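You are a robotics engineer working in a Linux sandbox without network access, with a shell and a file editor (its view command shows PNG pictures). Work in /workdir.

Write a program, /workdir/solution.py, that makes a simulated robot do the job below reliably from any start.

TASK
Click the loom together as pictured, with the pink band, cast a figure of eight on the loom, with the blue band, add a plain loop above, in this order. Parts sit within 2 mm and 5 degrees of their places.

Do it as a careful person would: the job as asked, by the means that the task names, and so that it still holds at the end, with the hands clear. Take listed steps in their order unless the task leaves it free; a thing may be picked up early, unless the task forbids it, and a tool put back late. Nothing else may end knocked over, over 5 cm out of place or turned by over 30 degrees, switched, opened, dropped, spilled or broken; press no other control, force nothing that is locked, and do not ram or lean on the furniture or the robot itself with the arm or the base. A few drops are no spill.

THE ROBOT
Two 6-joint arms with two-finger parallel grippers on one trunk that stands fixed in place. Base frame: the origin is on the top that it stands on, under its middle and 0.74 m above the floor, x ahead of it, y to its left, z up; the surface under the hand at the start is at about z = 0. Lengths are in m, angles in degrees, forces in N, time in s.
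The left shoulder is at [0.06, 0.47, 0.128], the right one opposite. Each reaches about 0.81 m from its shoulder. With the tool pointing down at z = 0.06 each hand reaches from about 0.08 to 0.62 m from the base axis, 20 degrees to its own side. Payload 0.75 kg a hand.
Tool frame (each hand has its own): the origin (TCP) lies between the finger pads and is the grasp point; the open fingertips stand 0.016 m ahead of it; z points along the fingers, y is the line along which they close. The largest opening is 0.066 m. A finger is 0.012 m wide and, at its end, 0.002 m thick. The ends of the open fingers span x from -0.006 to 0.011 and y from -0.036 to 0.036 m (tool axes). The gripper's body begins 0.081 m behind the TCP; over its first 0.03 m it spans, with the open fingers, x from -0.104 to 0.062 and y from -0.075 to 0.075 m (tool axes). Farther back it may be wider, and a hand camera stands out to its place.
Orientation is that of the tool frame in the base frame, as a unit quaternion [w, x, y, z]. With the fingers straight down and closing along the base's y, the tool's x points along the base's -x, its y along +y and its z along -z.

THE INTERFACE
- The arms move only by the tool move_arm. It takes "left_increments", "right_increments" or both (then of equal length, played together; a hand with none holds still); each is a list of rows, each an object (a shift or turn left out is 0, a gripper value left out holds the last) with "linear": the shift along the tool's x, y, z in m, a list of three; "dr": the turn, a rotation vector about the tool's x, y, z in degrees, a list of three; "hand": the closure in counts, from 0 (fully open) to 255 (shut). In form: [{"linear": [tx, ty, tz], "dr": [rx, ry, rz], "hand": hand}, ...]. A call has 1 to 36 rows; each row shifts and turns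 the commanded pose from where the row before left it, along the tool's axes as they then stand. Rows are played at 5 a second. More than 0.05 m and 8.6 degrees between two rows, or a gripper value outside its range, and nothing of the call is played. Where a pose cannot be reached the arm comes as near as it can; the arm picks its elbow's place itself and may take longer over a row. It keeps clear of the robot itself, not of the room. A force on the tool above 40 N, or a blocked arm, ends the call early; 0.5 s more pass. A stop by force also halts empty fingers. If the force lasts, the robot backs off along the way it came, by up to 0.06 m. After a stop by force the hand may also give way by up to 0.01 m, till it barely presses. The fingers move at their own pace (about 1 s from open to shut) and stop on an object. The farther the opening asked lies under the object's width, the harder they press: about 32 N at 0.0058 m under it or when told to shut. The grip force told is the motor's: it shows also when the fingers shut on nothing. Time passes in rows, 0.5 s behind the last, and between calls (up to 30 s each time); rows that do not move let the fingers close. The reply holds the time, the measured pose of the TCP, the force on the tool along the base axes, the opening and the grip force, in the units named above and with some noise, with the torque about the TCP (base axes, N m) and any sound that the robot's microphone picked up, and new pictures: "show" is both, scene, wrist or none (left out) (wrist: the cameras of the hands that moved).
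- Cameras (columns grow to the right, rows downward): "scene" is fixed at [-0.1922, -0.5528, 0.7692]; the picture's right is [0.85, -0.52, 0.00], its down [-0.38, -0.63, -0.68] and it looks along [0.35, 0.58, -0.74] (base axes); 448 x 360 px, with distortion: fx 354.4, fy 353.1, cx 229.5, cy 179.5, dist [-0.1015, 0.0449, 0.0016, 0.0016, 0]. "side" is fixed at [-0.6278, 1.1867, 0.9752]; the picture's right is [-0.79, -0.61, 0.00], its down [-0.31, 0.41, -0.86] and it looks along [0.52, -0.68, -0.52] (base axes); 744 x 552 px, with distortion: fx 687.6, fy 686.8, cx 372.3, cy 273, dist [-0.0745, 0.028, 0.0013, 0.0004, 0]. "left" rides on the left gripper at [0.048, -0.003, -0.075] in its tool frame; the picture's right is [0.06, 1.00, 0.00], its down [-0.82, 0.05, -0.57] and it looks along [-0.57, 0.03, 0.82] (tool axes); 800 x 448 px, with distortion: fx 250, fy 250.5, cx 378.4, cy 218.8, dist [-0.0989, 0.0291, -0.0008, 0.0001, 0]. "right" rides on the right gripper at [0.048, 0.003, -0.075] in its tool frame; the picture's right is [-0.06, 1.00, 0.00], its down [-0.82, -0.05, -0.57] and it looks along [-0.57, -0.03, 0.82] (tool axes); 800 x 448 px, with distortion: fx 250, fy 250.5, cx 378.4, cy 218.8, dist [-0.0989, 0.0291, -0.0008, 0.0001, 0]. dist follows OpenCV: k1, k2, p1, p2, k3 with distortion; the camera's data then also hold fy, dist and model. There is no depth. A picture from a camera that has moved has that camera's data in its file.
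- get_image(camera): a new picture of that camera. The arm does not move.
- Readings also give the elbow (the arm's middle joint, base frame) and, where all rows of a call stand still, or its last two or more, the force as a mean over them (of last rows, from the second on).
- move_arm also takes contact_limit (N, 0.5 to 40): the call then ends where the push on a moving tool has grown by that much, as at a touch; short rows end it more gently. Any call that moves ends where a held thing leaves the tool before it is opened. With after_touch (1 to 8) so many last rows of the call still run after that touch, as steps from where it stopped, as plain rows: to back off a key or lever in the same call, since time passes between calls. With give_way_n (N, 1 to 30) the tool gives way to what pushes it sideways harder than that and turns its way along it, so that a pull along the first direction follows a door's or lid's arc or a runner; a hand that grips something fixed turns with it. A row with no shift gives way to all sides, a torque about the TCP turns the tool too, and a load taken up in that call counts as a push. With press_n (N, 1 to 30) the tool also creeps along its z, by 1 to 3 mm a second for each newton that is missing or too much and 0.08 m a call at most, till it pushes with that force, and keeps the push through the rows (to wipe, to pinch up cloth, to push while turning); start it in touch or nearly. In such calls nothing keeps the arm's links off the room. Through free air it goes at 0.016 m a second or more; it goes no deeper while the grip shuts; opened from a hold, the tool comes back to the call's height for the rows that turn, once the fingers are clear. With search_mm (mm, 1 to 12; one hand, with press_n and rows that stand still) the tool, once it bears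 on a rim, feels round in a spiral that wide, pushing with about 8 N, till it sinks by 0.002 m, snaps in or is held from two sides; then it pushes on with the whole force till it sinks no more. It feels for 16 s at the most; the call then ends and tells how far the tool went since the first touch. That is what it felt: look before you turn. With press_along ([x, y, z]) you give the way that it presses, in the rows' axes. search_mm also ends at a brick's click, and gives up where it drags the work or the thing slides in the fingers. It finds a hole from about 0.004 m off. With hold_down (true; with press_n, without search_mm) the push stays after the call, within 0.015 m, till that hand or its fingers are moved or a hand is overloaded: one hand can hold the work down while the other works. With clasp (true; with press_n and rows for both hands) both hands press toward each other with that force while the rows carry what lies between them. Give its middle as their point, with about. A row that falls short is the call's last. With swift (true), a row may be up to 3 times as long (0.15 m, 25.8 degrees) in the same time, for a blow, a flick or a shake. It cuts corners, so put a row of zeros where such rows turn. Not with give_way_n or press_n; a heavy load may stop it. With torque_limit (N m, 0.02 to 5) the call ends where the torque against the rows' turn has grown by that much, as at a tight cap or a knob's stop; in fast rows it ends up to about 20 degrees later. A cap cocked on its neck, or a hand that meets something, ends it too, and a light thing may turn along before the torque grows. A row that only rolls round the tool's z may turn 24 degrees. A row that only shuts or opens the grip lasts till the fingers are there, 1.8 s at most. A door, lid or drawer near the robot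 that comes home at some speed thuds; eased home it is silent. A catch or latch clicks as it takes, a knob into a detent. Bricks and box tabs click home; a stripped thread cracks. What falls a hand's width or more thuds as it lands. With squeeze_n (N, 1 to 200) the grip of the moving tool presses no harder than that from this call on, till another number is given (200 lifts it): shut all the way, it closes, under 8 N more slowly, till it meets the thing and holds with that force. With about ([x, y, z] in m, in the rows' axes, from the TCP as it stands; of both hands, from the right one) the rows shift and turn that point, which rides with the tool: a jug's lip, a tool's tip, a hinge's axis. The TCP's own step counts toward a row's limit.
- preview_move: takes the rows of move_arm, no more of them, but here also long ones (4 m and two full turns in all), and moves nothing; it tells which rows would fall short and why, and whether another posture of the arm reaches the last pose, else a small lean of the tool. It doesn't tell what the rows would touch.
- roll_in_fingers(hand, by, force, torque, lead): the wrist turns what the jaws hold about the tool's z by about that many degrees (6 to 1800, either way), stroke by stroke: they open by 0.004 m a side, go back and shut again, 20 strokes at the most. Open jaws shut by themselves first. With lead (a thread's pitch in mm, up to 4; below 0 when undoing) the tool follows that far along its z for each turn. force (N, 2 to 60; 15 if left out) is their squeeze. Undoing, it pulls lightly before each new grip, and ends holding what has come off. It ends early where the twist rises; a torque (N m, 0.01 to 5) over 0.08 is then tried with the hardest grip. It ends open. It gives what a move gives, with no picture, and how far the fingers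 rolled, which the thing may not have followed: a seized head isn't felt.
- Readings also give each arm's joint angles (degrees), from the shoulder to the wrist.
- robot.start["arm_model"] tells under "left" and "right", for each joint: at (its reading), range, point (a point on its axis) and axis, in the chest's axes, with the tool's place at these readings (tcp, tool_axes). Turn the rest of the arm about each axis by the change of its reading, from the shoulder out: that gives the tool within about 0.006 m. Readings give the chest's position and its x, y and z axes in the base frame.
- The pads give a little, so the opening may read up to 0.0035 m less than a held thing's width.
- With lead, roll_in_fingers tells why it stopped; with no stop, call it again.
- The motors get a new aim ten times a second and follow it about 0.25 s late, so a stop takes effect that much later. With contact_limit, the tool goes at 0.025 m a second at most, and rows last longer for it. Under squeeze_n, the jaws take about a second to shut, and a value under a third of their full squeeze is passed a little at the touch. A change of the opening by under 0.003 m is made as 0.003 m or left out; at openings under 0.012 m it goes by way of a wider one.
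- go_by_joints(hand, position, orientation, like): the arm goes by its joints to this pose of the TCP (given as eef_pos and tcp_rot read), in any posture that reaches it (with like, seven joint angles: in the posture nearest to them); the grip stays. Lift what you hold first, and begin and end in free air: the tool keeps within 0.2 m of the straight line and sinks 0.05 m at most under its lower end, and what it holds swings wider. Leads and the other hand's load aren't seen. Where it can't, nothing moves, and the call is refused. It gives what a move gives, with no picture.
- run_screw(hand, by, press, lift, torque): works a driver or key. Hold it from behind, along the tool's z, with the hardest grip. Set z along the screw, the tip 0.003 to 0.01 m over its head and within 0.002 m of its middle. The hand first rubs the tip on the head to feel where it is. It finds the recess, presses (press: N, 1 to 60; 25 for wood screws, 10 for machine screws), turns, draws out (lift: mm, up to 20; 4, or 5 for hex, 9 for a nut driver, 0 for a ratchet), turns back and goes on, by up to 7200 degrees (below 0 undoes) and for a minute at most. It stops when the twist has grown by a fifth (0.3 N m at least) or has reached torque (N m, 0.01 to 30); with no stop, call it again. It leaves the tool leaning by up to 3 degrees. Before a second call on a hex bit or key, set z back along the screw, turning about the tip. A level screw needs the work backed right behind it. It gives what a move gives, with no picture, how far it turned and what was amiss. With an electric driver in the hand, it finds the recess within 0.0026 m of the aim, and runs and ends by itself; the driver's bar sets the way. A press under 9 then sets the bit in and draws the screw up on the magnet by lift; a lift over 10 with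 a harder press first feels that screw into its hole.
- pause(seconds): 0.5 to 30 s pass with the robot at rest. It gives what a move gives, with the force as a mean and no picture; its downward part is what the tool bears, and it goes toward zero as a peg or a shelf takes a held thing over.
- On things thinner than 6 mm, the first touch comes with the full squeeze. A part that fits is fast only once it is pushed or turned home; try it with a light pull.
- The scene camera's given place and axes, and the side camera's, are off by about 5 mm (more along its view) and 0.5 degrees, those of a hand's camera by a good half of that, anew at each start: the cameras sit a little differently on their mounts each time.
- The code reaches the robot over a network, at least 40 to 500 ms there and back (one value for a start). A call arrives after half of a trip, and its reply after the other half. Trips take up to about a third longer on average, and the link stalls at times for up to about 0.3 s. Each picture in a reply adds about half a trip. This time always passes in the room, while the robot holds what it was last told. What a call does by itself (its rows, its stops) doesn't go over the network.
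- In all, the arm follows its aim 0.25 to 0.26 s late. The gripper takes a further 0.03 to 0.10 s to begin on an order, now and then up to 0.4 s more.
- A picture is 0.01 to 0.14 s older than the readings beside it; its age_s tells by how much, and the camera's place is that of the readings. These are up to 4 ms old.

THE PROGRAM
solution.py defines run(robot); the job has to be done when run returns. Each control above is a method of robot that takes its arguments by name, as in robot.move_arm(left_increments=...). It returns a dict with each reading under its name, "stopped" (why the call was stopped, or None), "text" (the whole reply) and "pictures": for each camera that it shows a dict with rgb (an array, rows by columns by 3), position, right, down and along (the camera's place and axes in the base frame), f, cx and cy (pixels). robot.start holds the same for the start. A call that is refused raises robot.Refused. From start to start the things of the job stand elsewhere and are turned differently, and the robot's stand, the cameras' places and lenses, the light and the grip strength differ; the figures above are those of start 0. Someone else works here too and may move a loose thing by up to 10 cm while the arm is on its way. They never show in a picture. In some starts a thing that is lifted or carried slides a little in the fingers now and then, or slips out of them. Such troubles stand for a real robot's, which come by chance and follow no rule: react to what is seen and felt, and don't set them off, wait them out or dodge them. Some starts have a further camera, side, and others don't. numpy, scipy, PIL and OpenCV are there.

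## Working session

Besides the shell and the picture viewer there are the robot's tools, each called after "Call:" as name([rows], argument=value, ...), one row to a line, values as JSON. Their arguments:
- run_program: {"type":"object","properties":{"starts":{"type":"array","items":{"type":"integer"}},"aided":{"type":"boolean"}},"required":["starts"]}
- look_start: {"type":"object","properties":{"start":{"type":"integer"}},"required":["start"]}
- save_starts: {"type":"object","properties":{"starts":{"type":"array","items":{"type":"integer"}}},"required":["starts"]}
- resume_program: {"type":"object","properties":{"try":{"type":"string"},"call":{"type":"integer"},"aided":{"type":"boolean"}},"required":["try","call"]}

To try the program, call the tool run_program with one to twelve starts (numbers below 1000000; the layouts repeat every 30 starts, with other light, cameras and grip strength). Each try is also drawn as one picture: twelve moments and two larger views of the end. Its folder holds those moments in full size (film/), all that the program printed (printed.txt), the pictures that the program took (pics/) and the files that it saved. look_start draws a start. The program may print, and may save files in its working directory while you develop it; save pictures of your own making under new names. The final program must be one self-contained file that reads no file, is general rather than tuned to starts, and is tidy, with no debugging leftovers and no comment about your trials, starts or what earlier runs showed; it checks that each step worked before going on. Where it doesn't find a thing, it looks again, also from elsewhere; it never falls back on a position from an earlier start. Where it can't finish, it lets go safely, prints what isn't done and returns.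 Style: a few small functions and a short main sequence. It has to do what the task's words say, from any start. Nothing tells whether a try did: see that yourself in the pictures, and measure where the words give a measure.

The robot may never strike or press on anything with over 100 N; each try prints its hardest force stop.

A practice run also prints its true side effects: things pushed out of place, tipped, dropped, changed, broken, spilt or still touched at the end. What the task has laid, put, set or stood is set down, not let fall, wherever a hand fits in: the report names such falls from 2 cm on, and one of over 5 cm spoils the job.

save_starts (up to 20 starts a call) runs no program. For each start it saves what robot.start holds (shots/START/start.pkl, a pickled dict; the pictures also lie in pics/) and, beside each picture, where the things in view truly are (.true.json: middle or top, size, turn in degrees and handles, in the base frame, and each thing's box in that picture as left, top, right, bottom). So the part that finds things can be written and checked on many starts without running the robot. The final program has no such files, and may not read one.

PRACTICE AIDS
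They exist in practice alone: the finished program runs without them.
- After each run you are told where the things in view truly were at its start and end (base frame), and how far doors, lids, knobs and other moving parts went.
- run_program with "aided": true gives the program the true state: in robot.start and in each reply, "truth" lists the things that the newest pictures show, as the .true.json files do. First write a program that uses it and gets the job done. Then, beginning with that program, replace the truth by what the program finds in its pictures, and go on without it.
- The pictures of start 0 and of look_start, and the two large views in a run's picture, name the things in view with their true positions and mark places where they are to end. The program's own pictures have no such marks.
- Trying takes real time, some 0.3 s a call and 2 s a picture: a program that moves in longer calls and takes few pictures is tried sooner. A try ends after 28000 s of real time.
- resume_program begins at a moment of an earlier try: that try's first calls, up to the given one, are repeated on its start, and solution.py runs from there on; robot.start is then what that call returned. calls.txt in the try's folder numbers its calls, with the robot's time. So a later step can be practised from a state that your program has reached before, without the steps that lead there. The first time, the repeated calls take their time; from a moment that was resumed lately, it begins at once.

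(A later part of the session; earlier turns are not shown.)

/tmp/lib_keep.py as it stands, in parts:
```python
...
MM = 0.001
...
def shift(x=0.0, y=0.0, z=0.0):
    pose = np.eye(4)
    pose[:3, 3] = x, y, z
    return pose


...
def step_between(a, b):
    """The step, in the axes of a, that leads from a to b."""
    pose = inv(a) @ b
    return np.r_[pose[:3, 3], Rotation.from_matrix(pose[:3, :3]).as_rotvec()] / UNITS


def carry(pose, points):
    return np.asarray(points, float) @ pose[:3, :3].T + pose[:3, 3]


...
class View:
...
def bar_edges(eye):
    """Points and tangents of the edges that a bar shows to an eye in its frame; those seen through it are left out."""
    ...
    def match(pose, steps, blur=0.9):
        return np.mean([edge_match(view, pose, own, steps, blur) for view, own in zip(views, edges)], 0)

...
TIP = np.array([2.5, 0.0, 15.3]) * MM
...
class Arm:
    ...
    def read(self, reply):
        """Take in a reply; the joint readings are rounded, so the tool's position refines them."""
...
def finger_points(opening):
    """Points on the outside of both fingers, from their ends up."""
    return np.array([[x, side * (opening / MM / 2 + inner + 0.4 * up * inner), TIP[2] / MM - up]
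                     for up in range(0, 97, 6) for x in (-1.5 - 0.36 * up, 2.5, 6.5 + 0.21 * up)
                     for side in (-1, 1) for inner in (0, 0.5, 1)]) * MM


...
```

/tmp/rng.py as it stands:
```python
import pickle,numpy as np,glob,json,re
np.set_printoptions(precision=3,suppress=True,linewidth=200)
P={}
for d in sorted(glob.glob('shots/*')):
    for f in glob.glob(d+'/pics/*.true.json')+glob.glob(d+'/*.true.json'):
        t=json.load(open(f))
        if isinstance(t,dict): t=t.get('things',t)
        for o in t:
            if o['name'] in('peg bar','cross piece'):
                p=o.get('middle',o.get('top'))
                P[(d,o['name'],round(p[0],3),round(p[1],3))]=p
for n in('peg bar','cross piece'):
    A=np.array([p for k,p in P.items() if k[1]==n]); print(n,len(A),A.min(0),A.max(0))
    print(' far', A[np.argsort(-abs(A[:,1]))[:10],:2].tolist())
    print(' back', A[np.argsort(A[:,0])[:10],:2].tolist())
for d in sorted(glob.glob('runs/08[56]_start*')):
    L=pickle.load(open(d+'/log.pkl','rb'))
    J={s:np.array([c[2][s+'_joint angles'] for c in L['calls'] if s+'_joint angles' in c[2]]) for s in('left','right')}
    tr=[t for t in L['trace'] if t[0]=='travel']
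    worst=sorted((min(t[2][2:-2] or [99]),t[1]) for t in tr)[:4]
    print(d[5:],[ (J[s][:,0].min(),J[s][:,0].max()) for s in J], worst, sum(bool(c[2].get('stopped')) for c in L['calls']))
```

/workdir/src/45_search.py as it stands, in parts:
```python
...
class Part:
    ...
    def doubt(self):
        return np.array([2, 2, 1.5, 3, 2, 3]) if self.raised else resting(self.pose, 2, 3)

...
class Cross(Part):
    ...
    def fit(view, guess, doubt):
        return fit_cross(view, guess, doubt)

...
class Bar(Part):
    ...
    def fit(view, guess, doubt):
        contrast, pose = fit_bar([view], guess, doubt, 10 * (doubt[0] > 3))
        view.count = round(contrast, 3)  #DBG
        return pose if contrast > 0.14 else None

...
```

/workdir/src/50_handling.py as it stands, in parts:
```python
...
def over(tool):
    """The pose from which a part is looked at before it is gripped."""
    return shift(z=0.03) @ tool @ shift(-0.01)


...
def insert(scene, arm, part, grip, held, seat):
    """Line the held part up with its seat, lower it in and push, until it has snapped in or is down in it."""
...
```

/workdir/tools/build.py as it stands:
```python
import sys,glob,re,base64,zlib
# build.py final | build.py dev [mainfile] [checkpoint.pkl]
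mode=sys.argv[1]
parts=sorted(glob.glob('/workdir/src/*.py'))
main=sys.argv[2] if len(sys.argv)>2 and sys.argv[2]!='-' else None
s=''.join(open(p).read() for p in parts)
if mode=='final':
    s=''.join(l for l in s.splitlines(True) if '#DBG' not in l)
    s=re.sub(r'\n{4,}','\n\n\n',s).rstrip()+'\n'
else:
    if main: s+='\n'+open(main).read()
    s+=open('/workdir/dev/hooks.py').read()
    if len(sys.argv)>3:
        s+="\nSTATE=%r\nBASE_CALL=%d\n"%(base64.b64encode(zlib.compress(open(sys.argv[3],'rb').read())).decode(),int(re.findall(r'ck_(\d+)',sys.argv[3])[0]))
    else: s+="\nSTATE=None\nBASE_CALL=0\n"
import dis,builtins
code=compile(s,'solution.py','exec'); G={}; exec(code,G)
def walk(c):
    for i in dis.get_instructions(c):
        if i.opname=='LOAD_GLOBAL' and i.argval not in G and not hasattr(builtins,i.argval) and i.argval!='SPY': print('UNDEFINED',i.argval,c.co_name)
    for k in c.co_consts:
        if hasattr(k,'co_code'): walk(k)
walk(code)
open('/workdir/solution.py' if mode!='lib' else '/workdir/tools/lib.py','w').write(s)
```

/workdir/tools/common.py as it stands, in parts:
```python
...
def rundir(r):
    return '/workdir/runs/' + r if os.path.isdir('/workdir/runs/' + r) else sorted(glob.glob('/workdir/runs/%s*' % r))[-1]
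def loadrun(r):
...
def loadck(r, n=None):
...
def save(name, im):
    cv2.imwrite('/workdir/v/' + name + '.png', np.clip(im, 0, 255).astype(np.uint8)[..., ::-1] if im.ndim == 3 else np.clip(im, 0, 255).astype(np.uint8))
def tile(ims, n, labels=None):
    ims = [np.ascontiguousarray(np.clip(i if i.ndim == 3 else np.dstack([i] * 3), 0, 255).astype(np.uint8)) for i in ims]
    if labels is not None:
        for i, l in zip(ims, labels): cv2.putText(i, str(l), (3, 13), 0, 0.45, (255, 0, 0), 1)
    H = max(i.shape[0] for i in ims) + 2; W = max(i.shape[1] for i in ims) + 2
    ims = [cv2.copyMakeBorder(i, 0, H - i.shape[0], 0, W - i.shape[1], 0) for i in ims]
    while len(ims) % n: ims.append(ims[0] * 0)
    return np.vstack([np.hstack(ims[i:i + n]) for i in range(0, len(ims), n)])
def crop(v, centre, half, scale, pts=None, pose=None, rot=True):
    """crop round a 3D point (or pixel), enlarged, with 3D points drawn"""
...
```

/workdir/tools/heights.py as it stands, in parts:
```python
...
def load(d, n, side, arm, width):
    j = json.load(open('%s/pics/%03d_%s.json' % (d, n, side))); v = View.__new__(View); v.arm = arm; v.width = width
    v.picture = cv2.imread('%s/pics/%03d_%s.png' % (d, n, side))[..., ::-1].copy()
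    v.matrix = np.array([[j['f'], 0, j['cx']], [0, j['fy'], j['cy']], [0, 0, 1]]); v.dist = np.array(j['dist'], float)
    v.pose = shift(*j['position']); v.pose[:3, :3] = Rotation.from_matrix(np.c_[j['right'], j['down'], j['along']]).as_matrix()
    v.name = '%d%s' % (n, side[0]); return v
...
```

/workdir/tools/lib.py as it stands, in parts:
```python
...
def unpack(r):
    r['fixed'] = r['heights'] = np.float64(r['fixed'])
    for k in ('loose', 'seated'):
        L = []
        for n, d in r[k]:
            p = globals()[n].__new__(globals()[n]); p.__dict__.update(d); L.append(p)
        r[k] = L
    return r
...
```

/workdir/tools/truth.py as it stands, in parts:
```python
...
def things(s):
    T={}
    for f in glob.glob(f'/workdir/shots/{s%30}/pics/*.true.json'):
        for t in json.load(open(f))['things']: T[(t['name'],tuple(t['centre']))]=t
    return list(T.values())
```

```bash
cd /workdir; cat /tmp/full.py; python /tmp/full.py 1 2 086_start167 l17,l76,l65,l66 2>&1 | tail -3; ls runs/086_start167/pics | head -5; cat src/25_parts.py | sed -n 95,197p
```

```text
import sys, glob, cv2, numpy as np, json
sys.path.insert(0,'/workdir/tools')
from common import tile, save
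s=float(sys.argv[1]); cols=int(sys.argv[2]); d=glob.glob('/workdir/runs/%s_start%s'%tuple(sys.argv[3].split('/')))[0]
ims=[];lab=[]
for n in sys.argv[4].split(','):
    f=glob.glob(d+'/pics/%03d_*t.png'%int(n))[0]
    im=cv2.imread(f)[...,::-1].astype(np.float32); ims.append(cv2.resize(im,None,fx=s,fy=s,interpolation=cv2.INTER_AREA)); lab.append(f.split('/')[-1][:-4])
    j=json.load(open(f[:-3]+'json')); p=np.array(j['position']); a=np.array(j['along'])
    print(n, p.round(3), 'looks at', (p-a*p[2]/a[2]).round(3))
save('a',tile(ims,cols,lab))
    s=float(sys.argv[1]); cols=int(sys.argv[2]); d=glob.glob('/workdir/runs/%s_start%s'%tuple(sys.argv[3].split('/')))[0]
                                                             ~~~~~~~~~~~~~~~~~~~~~~~~~~^~~~~~~~~~~~~~~~~~~~~~~~~~~~~~
TypeError: not enough arguments for format string
000_left.json
000_left.png
000_right.json
000_right.png
000_scene.json
def bar_edges(eye):
    """Points and tangents of the edges that a bar shows to an eye in its frame; those seen through it are left out."""
    rows = []
    for x, radius, bottom, top in BAR_CYLINDERS:
        rims = [(radius, bottom), (radius, top)] + [(BORE, bottom), (BORE, top)] * (x not in PEGS)
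        rows += [(point, np.cross([0, 0, 1], point - [x * MM, 0, 0]))
                 for size, z in rims for point in circle(x, size, z, 24) if z < 20 or point[0] / MM < x + 1]
        across = np.cross([0, 0, 1], eye - [x * MM, 0, 0])
        rows += [(np.array([x, 0, z]) * MM + side * radius * MM * across / norm(across), [0, 0, MM])
                 for side in (-1, 1) for z in np.arange(bottom + 0.5, top)]
    points, tangents = np.transpose(rows, (1, 0, 2))
    toward = (eye - points) / norm(eye - points, axis=1)[:, None]
    rays = points[:, None] / MM + np.arange(0.5, 30)[:, None] * toward[:, None]
    seen = np.ones(len(points), bool)
    for x, radius, bottom, top in BAR_CYLINDERS:
        off = np.hypot(rays[..., 0] - x, rays[..., 1])
        in_wall = (off < radius - 0.1) & (off > (BORE + 0.1) * (x not in PEGS))
        seen &= ~(in_wall & (rays[..., 2] > bottom) & (rays[..., 2] < top)).any(1)
    return np.array([points[seen], tangents[seen]])


def edge_match(view, pose, edges, steps, blur=0.9):
    """How well the picture's grain runs along a model's edges (0 to 1), for each of these steps from its pose."""
    points, tangents = edges[:, ::int(blur / 0.5)]
    along = view.project(carry(pose, points + 0.05 * tangents)) - view.project(carry(pose, points))
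    right, down = (along / norm(along, axis=1, keepdims=True)).T
    steps = np.asarray(steps) * UNITS
    moved = points @ Rotation.from_rotvec(steps[:, 3:]).as_matrix().transpose(0, 2, 1) + steps[:, None, :3]
    grain = np.dstack([cv2.GaussianBlur(view.grain, (0, 0), blur), view.free])
    found = sample(grain, view.project(moved, inv(pose) @ view.pose))
    match = found[..., 0] * (down ** 2 - right ** 2) - found[..., 1] * 2 * right * down
    return match.sum(1) / np.maximum(found[..., 2].sum(1), 0.4 * len(points))


def peg_contrast(view, pose):
    """How much more fine detail a picture shows on a bar's pegs than between them (up to 1)."""
    stems = np.array([[[x + aside, 0, z] for aside in (-2, 0, 2) for z in np.linspace(13, PEG_TOP, 9)] for x in PEGS])
    pixels = [view.project(carry(pose, (stems + [off, 0, 0]) * MM)) for off in (0, -10, 10)]
    seen = np.min([sample(view.free, places).mean(1) for places in pixels], 0)
    on, before, behind = (sample(view.sparkle, places).mean(1) @ seen for places in pixels)
    between = (before + behind) / 2
    return (on - between) / (on + between + 0.1 * max(seen.sum(), 2))


def fit_bar(views, guess, doubt, span=60):
    """How much a bar stands out near a guess, and the pose at which its edges lie best on those of these pictures.

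    As its barrels look alike, it is also tried shifted along itself by up to span mm.
    """
    def match(pose, steps, blur=0.9):
        return np.mean([edge_match(view, pose, own, steps, blur) for view, own in zip(views, edges)], 0)

    edges = [bar_edges(inv(guess)[:3] @ view.pose[:, 3]) for view in views]
    random, doubt = np.random.default_rng(0), np.asarray(doubt, float)
    steps = random.normal(size=(3000, 6)) * doubt
    for blur, spread in ((1.6, 0.8), (1.2, 0.4), (0.9, 0.2), (0.9, 0.1), (0.9, 0)):
        best = steps[np.argsort(0.002 * ((steps / doubt) ** 2).sum(1) - match(guess, steps, blur))[:20]]
        scatter = np.minimum(spread * np.r_[1, 1, 1, 5, 1, 1], doubt / 2)
        steps = np.r_[best, np.repeat(best, 12, 0) + random.normal(size=(240, 6)) * scatter]
    pose = guess @ nudge(best[0])
    shifts = np.arange(-span, span + 1, 10)
    here, *beside = (match(pose, np.outer(shifts + off, np.eye(6)[0])) for off in (0, -5, 5))
    pegs = 0.22 * np.mean([[peg_contrast(view, pose @ shift(along * MM)) for along in shifts] for view in views], 0)
    best = np.argmax(here + pegs)
    return (here - np.mean(beside, 0) + pegs)[best], pose @ shift(shifts[best] * MM)


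def gap_ahead(view, pose):
    """How much better the nearest peg's top, a ring with a gap, fits a bar at this pose than one turned round.

    A gap that opens toward the bar's end shows more plainly, so more is asked of it.  NaN if the peg is out of view.
    """
    def likeness(way, along, aside):
        pixels = view.project(carry(pose, (disc * [way, 1, 1] + [peg + along, aside, PEG_TOP]) * MM))[None]
        seen = sample(view.free, pixels)[0] > 0.99
        return np.corrcoef(-sample(blue, pixels)[0, seen], ring[seen])[0, 1] if seen.mean() > 0.6 else np.nan

    disc = np.array([(x, y, 0) for x, y in product(np.arange(-4, 4.1, 0.25), repeat=2) if np.hypot(x, y) < 4.2])
    bearings = np.degrees(abs(np.arctan2(disc[:, 1], disc[:, 0])))
    ring = np.exp(-((norm(disc, axis=1) - 3.2) / 0.6) ** 2) * np.clip((bearings - 47.5) / 15, 0, 1)
    peg, blue = PEGS[-1] * np.sign((inv(pose) @ view.pose)[0, 3]), np.float32(view.tints()[0])
    offs = list(product((-0.5, 0, 0.5), (-0.4, 0, 0.4)))
    ahead, behind = (np.max([likeness(way, *off) for off in offs]) for way in (1, -1))
    return ahead - behind - 0.09 * np.sign(peg)


def spot_combs(detail, known, step):
    """Scores, cells and yaws of comb shapes in a map of fine detail; known marks the cells that count."""
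    ticks = np.arange(-0.066, 0.0661, step) / MM
    cells = np.stack(np.meshgrid(ticks, ticks, [0.0], indexing='ij'), -1)[:, :, 0]
    best, yaws = np.zeros(detail.shape), np.zeros(detail.shape)
    for yaw in range(0, 360, 4):
        along, across, _ = np.moveaxis(carry(turn('z', -yaw), cells), -1, 0)
        barrels = (abs(along) < 54.5) & (abs(across - 7) < 4.5)
        pegs = (abs(along) < 54.5) & (abs(along % 20 - 10) < 3.3) & (abs(across + 5) < 7)
        around = (abs(along) < 63) & (abs(across) < 18) & ~ndimage.binary_dilation(barrels | pegs)
        barrels, pegs, around = (cv2.filter2D(np.float32(detail * known), -1, np.float32(mask / mask.sum()))
                                 for mask in (barrels, pegs, around))
        score = np.sqrt(np.maximum(barrels - around, 0) * np.maximum(pegs - around, 0))
        yaws[score > best] = yaw
        best = np.maximum(best, score)
    peaks = np.argwhere((best == ndimage.maximum_filter(best, int(0.03 / step))) & (best > 0.02))
    return sorted(((best[i, j], (i, j), yaws[i, j]) for i, j in peaks), reverse=True)
```

```bash
cd /workdir; f=$(ls shots/1/pics/*.true.json shots/1/*.true.json 2>/dev/null | head -1); head -c 900 $f; echo; cat tools/truth.py | head -30; cat > /tmp/nm.py <<'E'
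import pickle,sys
L=pickle.load(open('runs/086_start167/log.pkl','rb'))
for v in L['views']:
    if v['name'] in ('l17','l76','l65','l66'): print(v['name'],v['call'],v['pose'][:3,3].round(3), v.keys())
E
python /tmp/nm.py; ls runs/086_start167/pics | grep png | sed -n 20,50p | tr '\n' ' '
```

```text
{"time_s": 0.0, "things": [{"name": "cross piece", "centre": [0.207, -0.308, 0.005], "size": [0.014, 0.043, 0.009], "yaw": 66.0, "tilt": 0, "foot_top_z": [0.0, 0.009]}, {"name": "cross piece", "centre": [0.272, -0.407, 0.005], "size": [0.014, 0.043, 0.009], "yaw": -111.0, "tilt": 0, "foot_top_z": [0.0, 0.009]}, {"name": "cross piece", "centre": [0.301, -0.509, 0.005], "size": [0.014, 0.043, 0.009], "yaw": -59.0, "tilt": 0, "foot_top_z": [0.0, 0.009]}, {"name": "cross piece", "centre": [0.023, -0.247, 0.005], "size": [0.014, 0.043, 0.009], "yaw": 26.0, "tilt": 0, "foot_top_z": [0.0, 0.009]}, {"name": "peg bar", "centre": [0.132, 0.087, 0.004], "size": [0.109, 0.009, 0.023], "yaw": -156.0, "tilt": 92, "foot_top_z": [-0.001, 0.009], "box": [-426, -513, -127, -243]}, {"name": "peg bar", "centre": [0.317, 0.18, 0.004], "size": [0.109, 0.009, 0.023], "yaw": 170.0, "tilt": 92, "foot_top_z": [-0
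import json,glob
def things(s):
    T={}
    for f in glob.glob(f'/workdir/shots/{s%30}/pics/*.true.json'):
        for t in json.load(open(f))['things']: T[(t['name'],tuple(t['centre']))]=t
    return list(T.values())
l17 141 [-0.028  0.163  0.163] dict_keys(['joints', 'width', 'matrix', 'dist', 'pose', 'name', 'call', 'arm'])
l65 863 [-0.019  0.173  0.114] dict_keys(['joints', 'width', 'matrix', 'dist', 'pose', 'name', 'call', 'arm'])
l66 872 [-0.161  0.082  0.185] dict_keys(['joints', 'width', 'matrix', 'dist', 'pose', 'name', 'call', 'arm'])
l76 1217 [-0.077  0.2    0.117] dict_keys(['joints', 'width', 'matrix', 'dist', 'pose', 'name', 'call', 'arm'])
090_left.png 095_left.png 1003_right.png 100_left.png 1016_right.png 1031_right.png 104_left.png 1059_left.png 1072_left.png 109_left.png 1106_right.png 1121_right.png 1137_right.png 1158_left.png 1170_left.png 118_right.png 1198_left.png 1212_left.png 122_right.png 1232_right.png 1247_right.png 1263_right.png 1271_right.png 1279_left.png 127_right.png 1284_left.png 1310_left.png 1327_left.png 132_right.png 1346_right.png 1362_right.png 
```

```bash
cd /workdir; sed -i "s/p=o.get('middle',o.get('top'))/p=o['centre']/" /tmp/rng.py; python /tmp/rng.py | sed 's/np.float64//g'; ls runs/086_start167/pics | grep left.png | sort -n | sed -n '17,19p;76,78p'
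```

```text
peg bar 120 [-0.116 -0.13   0.004] [0.446 0.404 0.006]
 far [[0.251, 0.404], [0.361, 0.383], [0.287, 0.38], [0.266, 0.376], [0.343, 0.375], [0.361, 0.374], [0.293, 0.363], [0.233, 0.36], [0.256, 0.353], [0.157, 0.352]]
 back [[-0.116, 0.087], [0.012, 0.229], [0.026, 0.102], [0.026, 0.167], [0.033, 0.134], [0.035, 0.099], [0.04, 0.122], [0.075, 0.223], [0.075, 0.219], [0.076, 0.142]]
cross piece 120 [-0.006 -0.509  0.005] [0.441 0.143 0.005]
 far [[0.301, -0.509], [0.235, -0.447], [0.301, -0.432], [0.272, -0.407], [0.278, -0.406], [0.237, -0.393], [0.181, -0.39], [0.186, -0.378], [0.239, -0.378], [0.196, -0.378]]
 back [[-0.006, -0.332], [0.018, -0.281], [0.023, -0.247], [0.031, -0.282], [0.041, -0.154], [0.041, -0.257], [0.063, -0.325], [0.063, -0.23], [0.063, -0.197], [0.067, -0.078]]
085_start150 [((-1.4), (103.0)), ((-0.4), (116.8))] [(15, 531), (18, 334), (18, 546), (18, 729)] 0
085_start151 [((0.0), (102.4)), ((-9.2), (107.3))] [(18, 499), (19, 436), (19, 635), (21, 746)] 0
085_start152 [((-1.5), (102.8)), ((-1.6), (102.8))] [(17, 937), (19, 574), (21, 686), (22, 505)] 0
085_start153 [((-0.6), (102.7)), ((-1.0), (102.7))] [(19, 490), (19, 670), (19, 861), (20, 344)] 1
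085_start154 [((-1.7), (102.4)), ((-1.6), (102.8))] [(19, 703), (20, 974), (21, 299), (21, 440)] 0
085_start155 [((-1.1), (111.4)), ((-0.4), (102.9))] [(20, 246), (21, 421), (21, 433), (21, 628)] 0
085_start156 [((0.0), (102.7)), ((-0.3), (102.7))] [(18, 977), (19, 588), (20, 363), (21, 465)] 0
085_start157 [((-0.7), (102.4)), ((-0.5), (102.1))] [(20, 390), (20, 730), (20, 761), (21, 855)] 0
085_start158 [((-1.8), (102.4)), ((-1.4), (110.5))] [(20, 684), (21, 180), (21, 211), (21, 427)] 0
085_start159 [((-0.5), (103.0)), ((-0.7), (103.0))] [(18, 763), (19, 634), (19, 1137), (20, 852)] 0
086_start160 [((-0.4), (102.5)), ((-1.4), (102.7))] [(19, 843), (20, 337), (20, 466), (20, 648)] 0
086_start161 [((-0.3), (102.7)), ((-0.5), (116.5))] [(19, 405), (19, 891), (20, 128), (20, 742)] 0
086_start162 [((-0.6), (119.9)), ((-0.9), (103.0))] [(18, 792), (20, 533), (20, 702), (20, 722)] 0
086_start163 [((-1.7), (102.7)), ((-1.6), (102.0))] [(19, 414), (21, 658), (22, 401), (22, 613)] 0
086_start164 [((-0.5), (103.1)), ((-0.5), (102.7))] [(19, 726), (20, 322), (20, 786), (21, 267)] 0
086_start165 [((-4.9), (103.0)), ((-0.3), (103.2))] [(18, 1123), (18, 1223), (21, 1228), (22, 383)] 0
086_start166 [((-0.6), (102.9)), ((-0.3), (102.8))] [(19, 907), (20, 550), (21, 522), (21, 1060)] 0
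086_start167 [((-158.4), (162.1)), ((-161.3), (128.0))] [(-946, 1255), (-933, 268), (-901, 276), (-898, 281)] 17
086_start168 [((-0.7), (101.9)), ((-2.8), (102.6))] [(18, 501), (21, 359), (21, 797), (22, 801)] 0
086_start169 [((-2.5), (102.5)), ((-0.4), (102.5))] [(18, 1353), (18, 1530), (19, 668), (19, 680)] 1
164_left.png
171_left.png
191_left.png
1279_left.png
1284_left.png
1310_left.png
```

```bash
cd /workdir; ls runs/086_start167/pics | grep left.png | sort -n | sed -n '66,67p'; python /tmp/full.py 1 2 086/167 171,1284,$(ls runs/086_start167/pics | grep left.png | sort -n | sed -n '66,67p' | cut -d_ -f1 | paste -sd,)
```

```text
926_left.png
935_left.png
171 [-0.02  0.17  0.17] looks at [-0.13 -0.04  0.  ]
1284 [-0.07  0.2   0.12] looks at [-0.23  0.14  0.  ]
926 [-0.01  0.17  0.12] looks at [-0.17  0.17  0.  ]
935 [-0.17  0.08  0.19] looks at [-0.06  0.17  0.  ]
```

View /workdir/v/a.png

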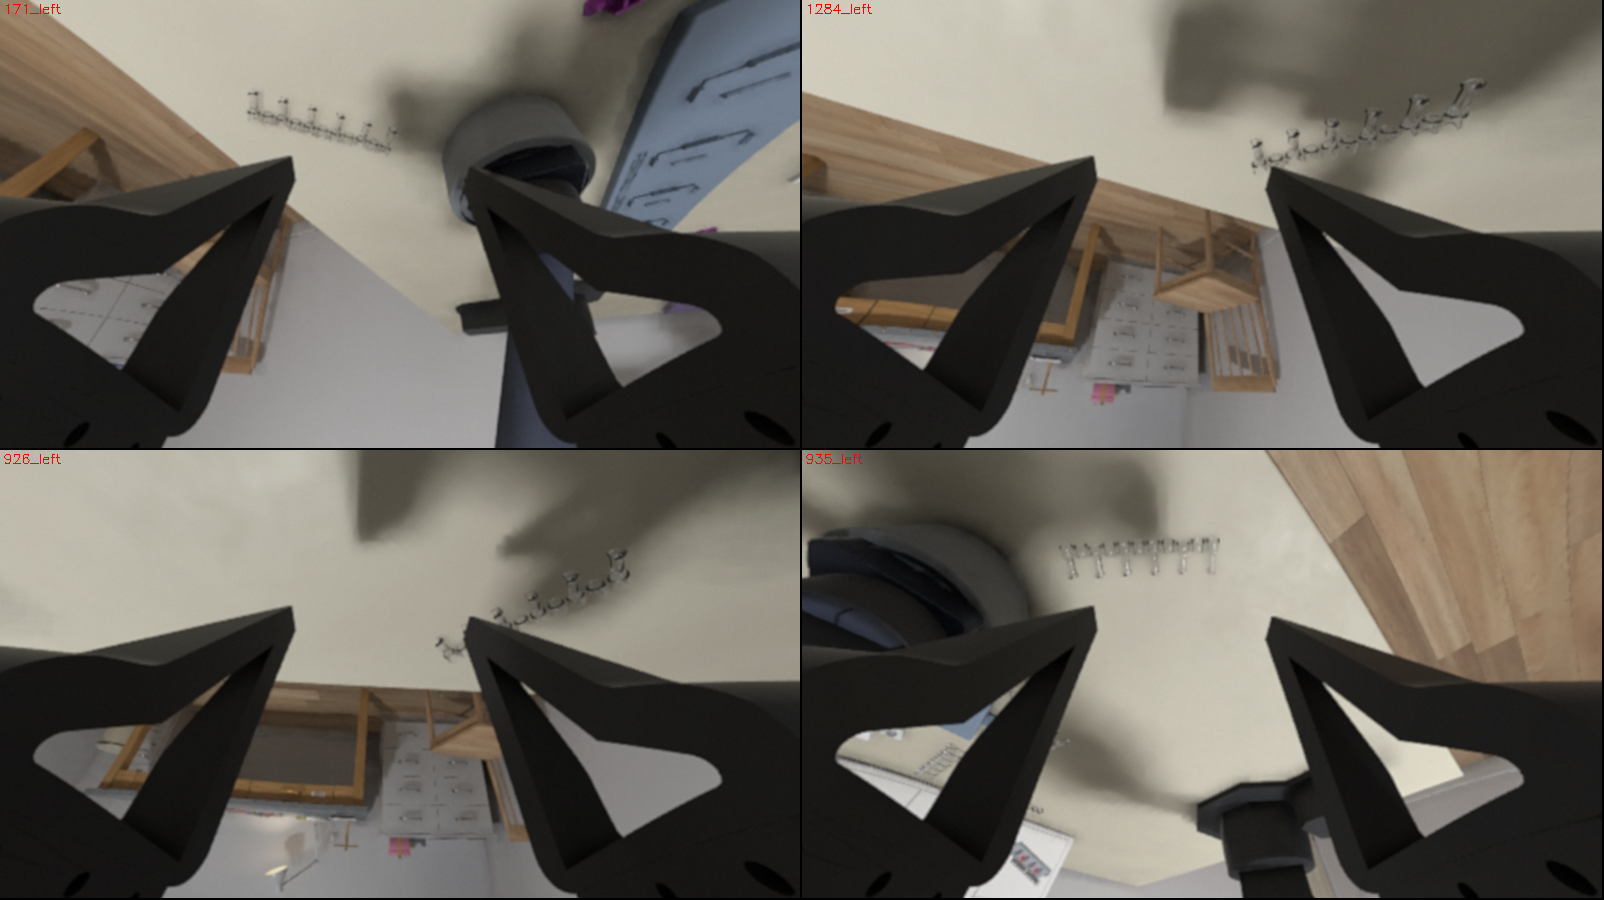

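```bash
cd /workdir; grep -n -B8 -A6 "was missed" runs/086_start161/dbg.txt | cut -c1-220 | head -40; echo ------; grep -n -B8 -A4 "was missed" runs/086_start165/dbg.txt | cut -c1-220 | head -70; python - <<'E'
import sys; sys.path.insert(0,'tools')
from truth import things
for s in (161,165,169):
    print(s,[(t['centre'][:2],t['yaw']) for t in things(s) if t['name'] in('peg bar','loom board')])
E
```

```text
189-peg bar 3 left [ 35.89 132.26] -> [100.5 -60. ] 90.0 tilt 0.0 J3 116.0 655
190-  located l35 0.34 [-0.79 -0.   -1.25 -0.    0.77 -0.  ]
191-  down 0 [0.06 0.95 7.76] [ 0.05 -0.14  0.11] [0.  2.5 9.7]
192-  down 0 [0.06 0.7  7.74] [ 0.06 -0.19  0.11] [0.1 3.5 6.4]
193-  down 0 [0.06 0.51 7.84] [ 0.07 -0.23  0.11] [-0.5  3.3  6.8]
194-  gripped 0.0 [ 0.21  0.23 -8.24  0.04 -0.41  0.09] [-0.14 -1.61  0.67]
195-  opened [-0.52  0.17 -0.  ] [-0.38 -1.43  1.23]
196-  risen [ 0.36  2.43 29.08]
197:TROUBLE 668 a peg bar was missed 0.034 [ 38.59 117.82  53.11] 
198-  ck trouble 668
199- search [array([0.03, 0.13])]
200-  recognise ['l38', 'l39'] [[0.4, 0.06], [0.17, 0.08], [0.16, 0.12], [0.05, 0.07], [0.13, 0.11]] []
201-  hint [ 34. 124.] 12 (array([ 35.6 , 119.03,   3.91]), 9, array([-0.  ,  1.  , -0.03]))
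202-  ck put down 689
203-peg bar 3 left [ 33.73 130.37] -> [100.5 -60. ] 90.0 tilt 0.0 J3 116.0 700
------
164-peg bar 3 left [138.52 -61.05] -> [100.5  20. ] 90.0 tilt 0.0 J3 64.0 682
165-  located l31 0.231 [-0.92 -0.01  0.59  0.    0.54  0.  ]
166-  down 0 [ 1.58 -0.01  8.08] [ 0.06  0.21 -0.16] [ 0.   0.1 12.9]
167-  down 0 [ 1.47 -0.07  8.06] [ 0.02  0.12 -0.01] [ 0.3  1.4 10.8]
168-  down 0 [1.47 0.04 8.1 ] [ 0.03  0.12 -0.01] [-0.4  2.9 10.1]
169-  gripped 0.0 [ 2.94  1.27 -9.09 -0.17  0.14  0.25] [-0.15  0.27 -0.02]
170-  opened [ 0.44 -0.52  1.89] [-0.53  4.11 -0.55]
171-  risen [ 0.93 -1.48 29.06]
172:TROUBLE 694 a peg bar was missed 0.034 [123.42 -64.46  53.96] 
173-  ck trouble 694
174- search [array([ 0.14, -0.06])]
175-  recognise ['r34', 'r35'] [[0.33, 0.29], [0.12, 0.17], [0.07, 0.07], [0.04, 0.06], [0.1, 0.06]] []
176-  hint [126. -64.] -84 (array([124.64, -63.5 ,   4.06]), -86, array([-0.  ,  1.  , -0.03]))
--
178-peg bar 3 left [ 30.21 176.12] -> [100.5 100. ] 90.0 tilt 0.0 J3 127.0 745
179-  located l32 0.275 [-0.58 -0.01 -2.35  0.    1.07 -0.  ]
180-  down 0 [0.98 0.4  8.13] [ 0.1   0.05 -0.07] [-2.2  1.8 18.4]
181-  down 0 [0.96 0.45 8.04] [0.   0.04 0.07] [-1.3  1.7 18.1]
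182-  down 0 [0.89 0.41 8.02] [-0.06 -0.01 -0.04] [ 0.2  2.9 15.9]
183-  gripped 0.0 [ 0.43  1.14 -8.61  0.01 -0.12  0.2 ] [-0.14 -0.57  1.03]
184-  opened [-0.23  0.03  0.06] [-0.05 -1.    0.41]
185-  risen [ 0.12  1.47 28.98]
186:TROUBLE 758 a peg bar was missed 0.034 [ 27.93 162.05  53.44] 
187-  ck trouble 758
188- search [array([0.03, 0.18])]
189-  recognise ['l35', 'l36'] [[0.19, 0.14], [0.18, 0.34], [0.22, 0.33], [0.18, 0.21], [0.23, 0.02]] []
190-  hint [ 30. 178.] 168 (array([ 28.2 , 165.67,   4.15]), -11, array([ 0.  ,  1.  , -0.03]))
--
239-peg bar 3 left [ 30.44 176.95] -> [100.5 -12. ] 90.0 tilt 0.0 J3 127.0 1001
240-  located l48 0.257 [-0.63 -0.   -1.39 -0.    0.43  0.  ]
241-  down 0 [ 0.34 -0.25  8.02] [0.02 0.26 0.1 ] [1.6 0.1 6.3]
242-  down 0 [ 0.35 -0.24  7.94] [0.02 0.27 0.1 ] [ 1.9  1.4 11.5]
243-  down 0 [ 0.35 -0.2   7.85] [0.02 0.25 0.1 ] [ 1.57  1.25 13.45]
244-  gripped 0.0 [-0.42  0.88 -8.59 -0.04  0.25  0.2 ] [ 0.11  0.74 -0.46]
245-  opened [ 0.09 -0.1   0.09] [-0.13 -0.24 -0.32]
246-  risen [-0.02 -0.59 31.03]
247:TROUBLE 1014 a peg bar was missed 0.034 [ 27.39 159.1   55.52] 
248-  ck trouble 1014
249- search [array([0.03, 0.18])]
250-  recognise ['l51', 'l52'] [[0.31, 0.26], [0.13, 0.17], [0.06, 0.14], [-0.04, 0.12], [0.2, 0.11]] []
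251-  hint [ 28. 170.] -16 (array([ 27.11, 164.76,   3.92]), -12, array([ 0.  ,  1.  , -0.03]))
161 [([0.288, 0.113], 154.0), ([0.04, 0.122], 10.0), ([0.146, 0.218], 180.0), ([0.221, 0.324], -3.0), ([0.185, -0.03], -90.0)]
165 [([0.026, 0.167], -11.0), ([0.268, 0.194], -93.0), ([0.251, 0.404], 135.0), ([0.123, -0.062], -85.0), ([0.185, 0.02], -90.0)]
169 [([0.317, -0.017], 92.0), ([0.369, 0.119], -70.0), ([0.266, 0.376], 28.0), ([0.303, 0.258], -80.0), ([0.235, 0.02], -90.0)]
```

```bash
cd /workdir; ls tools; cat tools/common.py | head -70; sed -n 1,30p src/25_parts.py; sed -n 80,96p src/25_parts.py
```

```text
band.py
bands.py
barset.py
base0.py
bt.py
build.py
bz.py
calls.py
clr.py
common.py
dbg.txt
dirdata.py
dirdata63.py
dirshow.py
dirtest.py
dirtest2.py
dirtest3.py
dirtest4.py
dirtest5.py
dirtest6.py
ed.py
edit1.py
finalviews.py
grid.py
heights.py
hmap.py
kin.py
last.py
lastfinal.py
lib.py
mont.py
moves.py
show.py
sum.py
survey.py
t1.py
t10.py
t100.py
t101.py
t102.py
t103.py
t104.py
t105.py
t106.py
t107.py
t108.py
t109.py
t11.py
t12.py
t13.py
t14.py
t15.py
t16.py
t17.py
t18.py
t19.py
t2.py
t20.py
t21.py
t22.py
t23.py
t24.py
t25.py
t26.py
t27.py
t28.py
t29.py
t3.py
t30.py
t31.py
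t32.py
t33.py
t34.py
t35.py
t36.py
t37.py
t38.py
t39.py
t4.py
t40.py
t41.py
t42.py
t43.py
t44.py
t45.py
t46.py
t47.py
t48.py
t49.py
t5.py
t50.py
t51.py
t52.py
t53.py
t54.py
t55.py
t56.py
t57.py
t58.py
t59.py
t6.py
t60.py
t61.py
t62.py
t63.py
t64.py
t65.py
t66.py
t67.py
t68.py
t69.py
t7.py
t70.py
t71.py
t72.py
t73.py
t74.py
t75.py
t76.py
t77.py
t78.py
t8.py
t80.py
t81.py
t82.py
t83.py
t84.py
t85.py
t86.py
t87.py
t88.py
t89.py
t9.py
t90.py
t91.py
t92.py
t93.py
t94.py
t95.py
t96.py
t97.py
t98.py
t99.py
truth.py
vis0.py
import sys, pickle, glob, json, os
sys.path.insert(0, '/workdir/tools')
import numpy as np, cv2
import lib
from lib import *
np.set_printoptions(precision=2, suppress=True, linewidth=200)
def rundir(r):
    return '/workdir/runs/' + r if os.path.isdir('/workdir/runs/' + r) else sorted(glob.glob('/workdir/runs/%s*' % r))[-1]
def loadrun(r):
    d = rundir(r)
    log = pickle.load(open(d + '/log.pkl', 'rb'))
    pics = {s[0]: [f for f in sorted(glob.glob(d + '/pics/*_%s.png' % s), key=lambda f: int(os.path.basename(f).split('_')[0])) if not os.path.basename(f).startswith('000_')] for s in ('left', 'right')}
    for k in pics:
        n = sum(st['name'][0] == k for st in log['views'])
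        if log['views'] and len(pics[k]) > n and log.get('resumed', True): pics[k] = pics[k][len(pics[k]) - max([int(st['name'][1:]) for st in log['views'] if st['name'][0] == k] or [0]):]
    views = {}
    for st in log['views']:
        v = View.__new__(View); v.__dict__.update(st)
        a = Arm.__new__(Arm); a.__dict__.update(st['arm']); v.arm = a
        v.file = pics[v.name[0]][int(v.name[1:]) - 1]
        v.picture = cv2.imread(v.file)[..., ::-1].copy()
        views[v.name] = v
    return log, views
def loadck(r, n=None):
    d = rundir(r)
    fs = sorted(glob.glob(d + '/ck_*.pkl'), key=lambda f: int(f.split('_')[-1][:-4]))
    st = pickle.load(open(fs[-1] if n is None else (d + '/ck_%d.pkl' % n if n > 20 else fs[n]), 'rb'))
    sc = Scene.__new__(Scene); sc.loose = []; sc.seated = []; sc.__dict__.update(unpack(st['rest']) if 'fixed' in st['rest'] else st['rest']); sc.arms = []
    for x in st['arms']:
        a = Arm.__new__(Arm); a.__dict__.update(x); sc.arms.append(a)
    sc.__dict__.setdefault('failed', []); sc.middle = sc.board[1, 3]
    return sc
def ortho(v, frame, x0, x1, y0, y1, z, res, pose=None):
    X, Y = np.meshgrid(np.arange(x1, x0, -res), np.arange(y1, y0, -res), indexing='ij')
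    uv = np.float32(v.project(carry(frame, np.stack([X, Y, X * 0 + z], -1)), pose))
    return cv2.remap(v.rgb, uv[..., 0], uv[..., 1], cv2.INTER_CUBIC)
def save(name, im):
    cv2.imwrite('/workdir/v/' + name + '.png', np.clip(im, 0, 255).astype(np.uint8)[..., ::-1] if im.ndim == 3 else np.clip(im, 0, 255).astype(np.uint8))
def tile(ims, n, labels=None):
    ims = [np.ascontiguousarray(np.clip(i if i.ndim == 3 else np.dstack([i] * 3), 0, 255).astype(np.uint8)) for i in ims]
    if labels is not None:
        for i, l in zip(ims, labels): cv2.putText(i, str(l), (3, 13), 0, 0.45, (255, 0, 0), 1)
    H = max(i.shape[0] for i in ims) + 2; W = max(i.shape[1] for i in ims) + 2
    ims = [cv2.copyMakeBorder(i, 0, H - i.shape[0], 0, W - i.shape[1], 0) for i in ims]
    while len(ims) % n: ims.append(ims[0] * 0)
    return np.vstack([np.hstack(ims[i:i + n]) for i in range(0, len(ims), n)])
def crop(v, centre, half, scale, pts=None, pose=None, rot=True):
    """crop round a 3D point (or pixel), enlarged, with 3D points drawn"""
    c = v.project(np.array(centre, float), pose) if len(centre) == 3 else np.array(centre, float)
    hx, hy = (half, half) if np.isscalar(half) else half
    M = np.array([[scale, 0, (hx - c[0]) * scale], [0, scale, (hy - c[1]) * scale]], float)
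    im = np.clip(cv2.warpAffine(v.rgb, M, (int(2 * hx * scale), int(2 * hy * scale)), flags=cv2.INTER_CUBIC), 0, 255).astype(np.uint8)
    if pts is not None:
        for p in v.project(np.array(pts, float), pose):
            q = M @ np.r_[p, 1]; cv2.circle(im, (int(round(q[0] * 16)), int(round(q[1] * 16))), 16, (0, 255, 0), -1, cv2.LINE_AA, 4)
    return np.ascontiguousarray(im[::-1, ::-1]) if rot else im
def recal(r):
    """re-run the calibration of a run offline; gives scene and views sharing its arms"""
    log, V = loadrun(r); sc = loadck(r, 0)
    for a in sc.arms:
        a.offsets = np.zeros(6); a.stand = np.eye(4)
    A = {a.side: a for a in sc.arms}
    for v in V.values(): v.arm = A[v.arm.side]
    n = max(i for i, v in enumerate(V.values()) if v.name in [s[0] for s in log['extra']['sights']])
    views = list(V.values())[:n + 1]
    for v in V.values(): v.pose = v.arm.pose_at(v.joints) @ v.arm.mount
    sc.calibrate(views)
    for v in V.values(): v.pose = v.arm.pose_at(v.joints) @ v.arm.mount
    return log, V, sc, views
RUNS = ['013_start0'] + ['014_start%d' % i for i in (1, 3, 9, 12, 14, 17, 21, 25)]


# ---------------------------------------------------------------- the parts as they look

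def mirrored(corners):
    """Corners (mm) and their mirror images in x and y."""
    return np.concatenate([np.array(corners, float) * [x, y, 1] for x in (-1, 1) for y in (-1, 1)]) * MM


def circle(x, radius, z, count=12):
    angles = np.linspace(0, 2 * np.pi, count, endpoint=False)
    return np.c_[x + radius * np.cos(angles), radius * np.sin(angles), np.full(count, z)] * MM


# A cross piece as convex solids: tabs, floor, box, side walls and studs.
STUD = 16.2
CROSS_SLABS = [([(21.35, 2.7), (18.6, 4.5)], 0.7), ([(14.2, 4.5), (10.6, 7)], 0.7), ([(8.3, 7)], 8.85)]
CROSS_SOLIDS = ([mirrored([(x, y, z) for x, y in corners for z in (0, top)]) for corners, top in CROSS_SLABS]
                + [mirrored([(10.6, 0.7, 0), (10.6, 0.7, 8.85)]) + [0, y * MM, 0] for y in (-6.3, 6.3)]
                + [np.r_[circle(x, 2.9, 0.7), circle(x, 2.9, 4.9), circle(x, 1.55, 7.4)] for x in (-STUD, STUD)])


def silhouette(view, pose, solids):
    """Points on the visible outline of a union of convex solids, with tangents and outward sides."""
    outlines = [solid[cv2.convexHull(np.float32(view.project(solid, pose)), returnPoints=False)[:, 0]]
                for solid in solids]
    hulls = [np.float32(view.project(corners, pose)) for corners in outlines]
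    rows = []
    for corners, own in zip(outlines, hulls):
        for a, b in zip(corners, np.roll(corners, -1, 0)):
        if 40 < len(rows) < 12000 and inside[rows, columns].all():
            spots = view.on_plane(np.c_[columns, rows], height)[:, :2]
            spread, axes = np.linalg.eigh(np.cov(spots.T))
            if 8 * MM < np.sqrt(spread[1]) < 15 * MM and 2 * MM < np.sqrt(abs(spread[0])) < 8 * MM:
                places.append(flat(*spots.mean(0), np.degrees(np.arctan2(axes[1, 1], axes[0, 1])), height))
    return places


# A peg bar as upright cylinders (mm): place along it, radius, bottom and top.
PEGS, PEG_TOP, BORE = np.arange(-50, 51, 20), 23.0, 3.0
BAR_CYLINDERS = np.array([(x, 4.4, 1.5 * (abs(x) == 30), 8.5) for x in range(-50, 51, 10)]
                         + [(x, *size) for x in PEGS for size in ((2.6, 8.5, 21), (3.3, 21, PEG_TOP))])
ON_ITS_SIDE = shift(0, 11.5 * MM, 4.5 * MM) @ turn('x', 92)


def bar_edges(eye):
    """Points and tangents of the edges that a bar shows to an eye in its frame; those seen through it are left out."""
```

```bash
cd /workdir; cat > /tmp/lying.py <<'E'
import glob,re,numpy as np
np.set_printoptions(precision=2,suppress=True,linewidth=200)
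rows=[]
for f in sorted(glob.glob('runs/0[5-9]*_start*/dbg.txt')):
    T=open(f).read().split('\n')
    for i,l in enumerate(T):
        m=re.match(r'peg bar ([23]) (\w+) .* tilt (\S+) J3 (\S+)',l)
        if not m: continue
        blk=[]
        for k in T[i+1:]:
            if not k.startswith(' ') or 'ck ' in k: break
            blk.append(k)
        num=lambda s:[float(x) for x in re.findall(r'-?\d+\.\d*',s)]
        d=[num(k.split('[',1)[1]) for k in blk if k.startswith('  down')]
        g=[num(k) for k in blk if k.startswith('  gripped')]
        h=[num(k.split('[',1)[1]) for k in blk if k.startswith('  in hand') and '[' in k]
        if d and g: rows.append((f[5:18],m[2],float(m[3]),float(m[4]),d[0][2],len(d),g[0][0],h[0][2] if h else np.nan))
import collections
by=collections.defaultdict(list)
for r in rows: by[r[2]].append(r)
for t,R in by.items():
    print('tilt',t,len(R),'stuck',sum(r[4]>4 for r in R),'missed',sum(abs(r[6]-0.025)>0.0035 for r in R),'inhand z',np.nanmean([r[7] for r in R]).round(2),np.nanstd([r[7] for r in R]).round(2))
    for r in R:
        if r[4]>4 or abs(r[6]-0.025)>0.0035: print('   ',r)
E
python /tmp/lying.py
```

```text
tilt 47.0 120 stuck 2 missed 1 inhand z -1.87 0.63
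    ('055_start24/d', 'left', 47.0, 153.0, 0.37, 1, 0.0, nan)
    ('057_start101/', 'left', 47.0, 126.0, 7.49, 3, 0.0235, -0.07)
    ('086_start164/', 'left', 47.0, 158.0, 4.16, 2, 0.0235, -1.7)
tilt 0.0 60 stuck 9 missed 10 inhand z -0.24 0.66
    ('055_start15/d', 'left', 0.0, 64.0, 7.61, 3, 0.0, nan)
    ('055_start28/d', 'left', 0.0, 124.0, -0.04, 1, 0.0, nan)
    ('057_start101/', 'left', 0.0, 116.0, 8.07, 3, 0.0239, -0.76)
    ('057_start101/', 'left', 0.0, 88.0, 7.35, 3, 0.0328, nan)
    ('063_start105/', 'left', 0.0, 64.0, 7.27, 3, 0.0, nan)
    ('086_start161/', 'left', 0.0, 116.0, 7.76, 3, 0.0, nan)
    ('086_start165/', 'left', 0.0, 64.0, 8.08, 3, 0.0, nan)
    ('086_start165/', 'left', 0.0, 127.0, 8.13, 3, 0.0, nan)
    ('086_start165/', 'left', 0.0, 127.0, 8.02, 3, 0.0, nan)
    ('086_start169/', 'right', 0.0, 88.0, 0.41, 1, 0.0041, nan)
    ('086_start169/', 'right', 0.0, 90.0, -0.83, 2, 0.0041, nan)
    ('086_start169/', 'right', 0.0, 77.0, 4.04, 3, 0.0241, -0.44)
tilt 42.0 68 stuck 1 missed 1 inhand z -1.13 0.89
    ('055_start29/d', 'right', 42.0, 78.0, 7.98, 3, 0.0234, nan)
    ('057_start101/', 'left', 42.0, 130.0, 0.51, 1, 0.004, nan)
tilt 50.0 1 stuck 0 missed 1 inhand z nan nan
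    ('053_start19/d', 'left', 50.0, 96.0, -0.07, 1, 0.0, nan)
tilt 45.0 4 stuck 0 missed 0 inhand z -1.64 0.59
tilt 15.0 2 stuck 0 missed 0 inhand z -0.3 0.28/tmp/lying.py:22: RuntimeWarning: Mean of empty slice
  print('tilt',t,len(R),'stuck',sum(r[4]>4 for r in R),'missed',sum(abs(r[6]-0.025)>0.0035 for r in R),'inhand z',np.nanmean([r[7] for r in R]).round(2),np.nanstd([r[7] for r in R]).round(2))
numpy/lib/_nanfunctions_impl.py:2015: RuntimeWarning: Degrees of freedom <= 0 for slice.
  var = nanvar(a, axis=axis, dtype=dtype, out=out, ddof=ddof,
```

```bash
cd /workdir; python tools/build.py lib; grep -n "ck " runs/086_start165/dbg.txt | sed -n 8,30p | tr '\n' ';'; grep -n "ck " runs/086_start161/dbg.txt | sed -n 8,20p | tr '\n' ';'; cat > tools/t110.py <<'E'
from common import *
import re
ims=[];lab=[]
for run,names in (('086_start165',('l31','l32','l48')),('086_start161',('l35',))):
    log,V=loadrun(run)
    cks=sorted(int(f.split('_')[-1][:-4]) for f in glob.glob(rundir(run)+'/ck_*.pkl'))
    for n in names:
        v=V[n]; ck=max(c for c in cks if c<v.call); sc=loadck(run,ck)
        tool0=v.pose@inv(v.arm.mount)
        part=min((p for p in sc.loose if isinstance(p,Bar)),key=lambda p:norm(p.middle-tool0[:3,3]))
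        pose=Bar.fit(v,part.pose,part.doubt())
        grip=min(Bar.spare_grips,key=lambda g:norm(step_between(over(part.pose@g.pose),tool0)))
        tool=pose@grip.pose
        print(n,step_between(over(part.pose@grip.pose),tool0),'tool x in bar',(grip.pose[:3,0]).round(2),'tip in bar',carry(grip.pose,TIP)/MM, 'mount',v.arm.mount[:3,3]/MM)
        E=bar_edges(inv(pose)[:3]@v.pose[:,3])[0]
        tips=carry(shift(z=8*MM)@tool,finger_points(0.034)[:18])
        ims.append(crop(v,Bar(pose).middle,(130,60),3,None)); lab.append(n)
        ims.append(crop(v,Bar(pose).middle,(130,60),3,np.r_[carry(pose,E[::3]),tips])); lab.append(n)
save('a',tile(ims,2,lab))
E
cd tools; python t110.py
```

```text
138:  ck before peg bar 2 536;147:  ck put down 600;163:  ck before peg bar 3 656;173:  ck trouble 694;177:  ck put down 719;187:  ck trouble 758;191:  ck put down 778;200:  ck put down 830;210:  ck put down 896;220:  ck put down 955;238:  ck before peg bar 4 986;248:  ck trouble 1014;252:  ck put down 1036;261:  ck put down 1071;270:  ck put down 1116;286:  ck before the pink figure of eight 1151;292:  ck band in hand 1178;321:  ck before the blue loop 1219;327:  ck band in hand 1247;141:  ck put down 511;160:  ck before peg bar 3 549;170:  ck put down 603;188:  ck before peg bar 4 640;198:  ck trouble 668;202:  ck put down 689;211:  ck put down 722;222:  ck put down 780;239:  ck before the pink figure of eight 816;245:  ck band in hand 842;274:  ck before the blue loop 887;280:  ck band in hand 916;l31 [-1.48  0.32  2.9   0.22  0.41 -0.16] tool x in bar [-0.   -0.03 -1.  ] tip in bar [ 0.   -3.44 16.13] mount [ 51.02  -3.14 -75.53]
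l32 [-1.41  1.47  0.36 -0.4   0.33 -0.28] tool x in bar [-0.   -0.03 -1.  ] tip in bar [ 0.   -3.44 16.13] mount [ 51.02  -3.14 -75.53]
l48 [-0.06  0.52  0.86 -0.41  0.19 -0.13] tool x in bar [-0.   -0.03 -1.  ] tip in bar [ 0.   -3.44 16.13] mount [ 51.02  -3.14 -75.53]
l35 [-0.98  1.15  1.74 -0.41 -0.12  0.2 ] tool x in bar [-0.   -0.03 -1.  ] tip in bar [ 0.   -3.44 16.13] mount [ 51.93  -3.18 -72.92]
```

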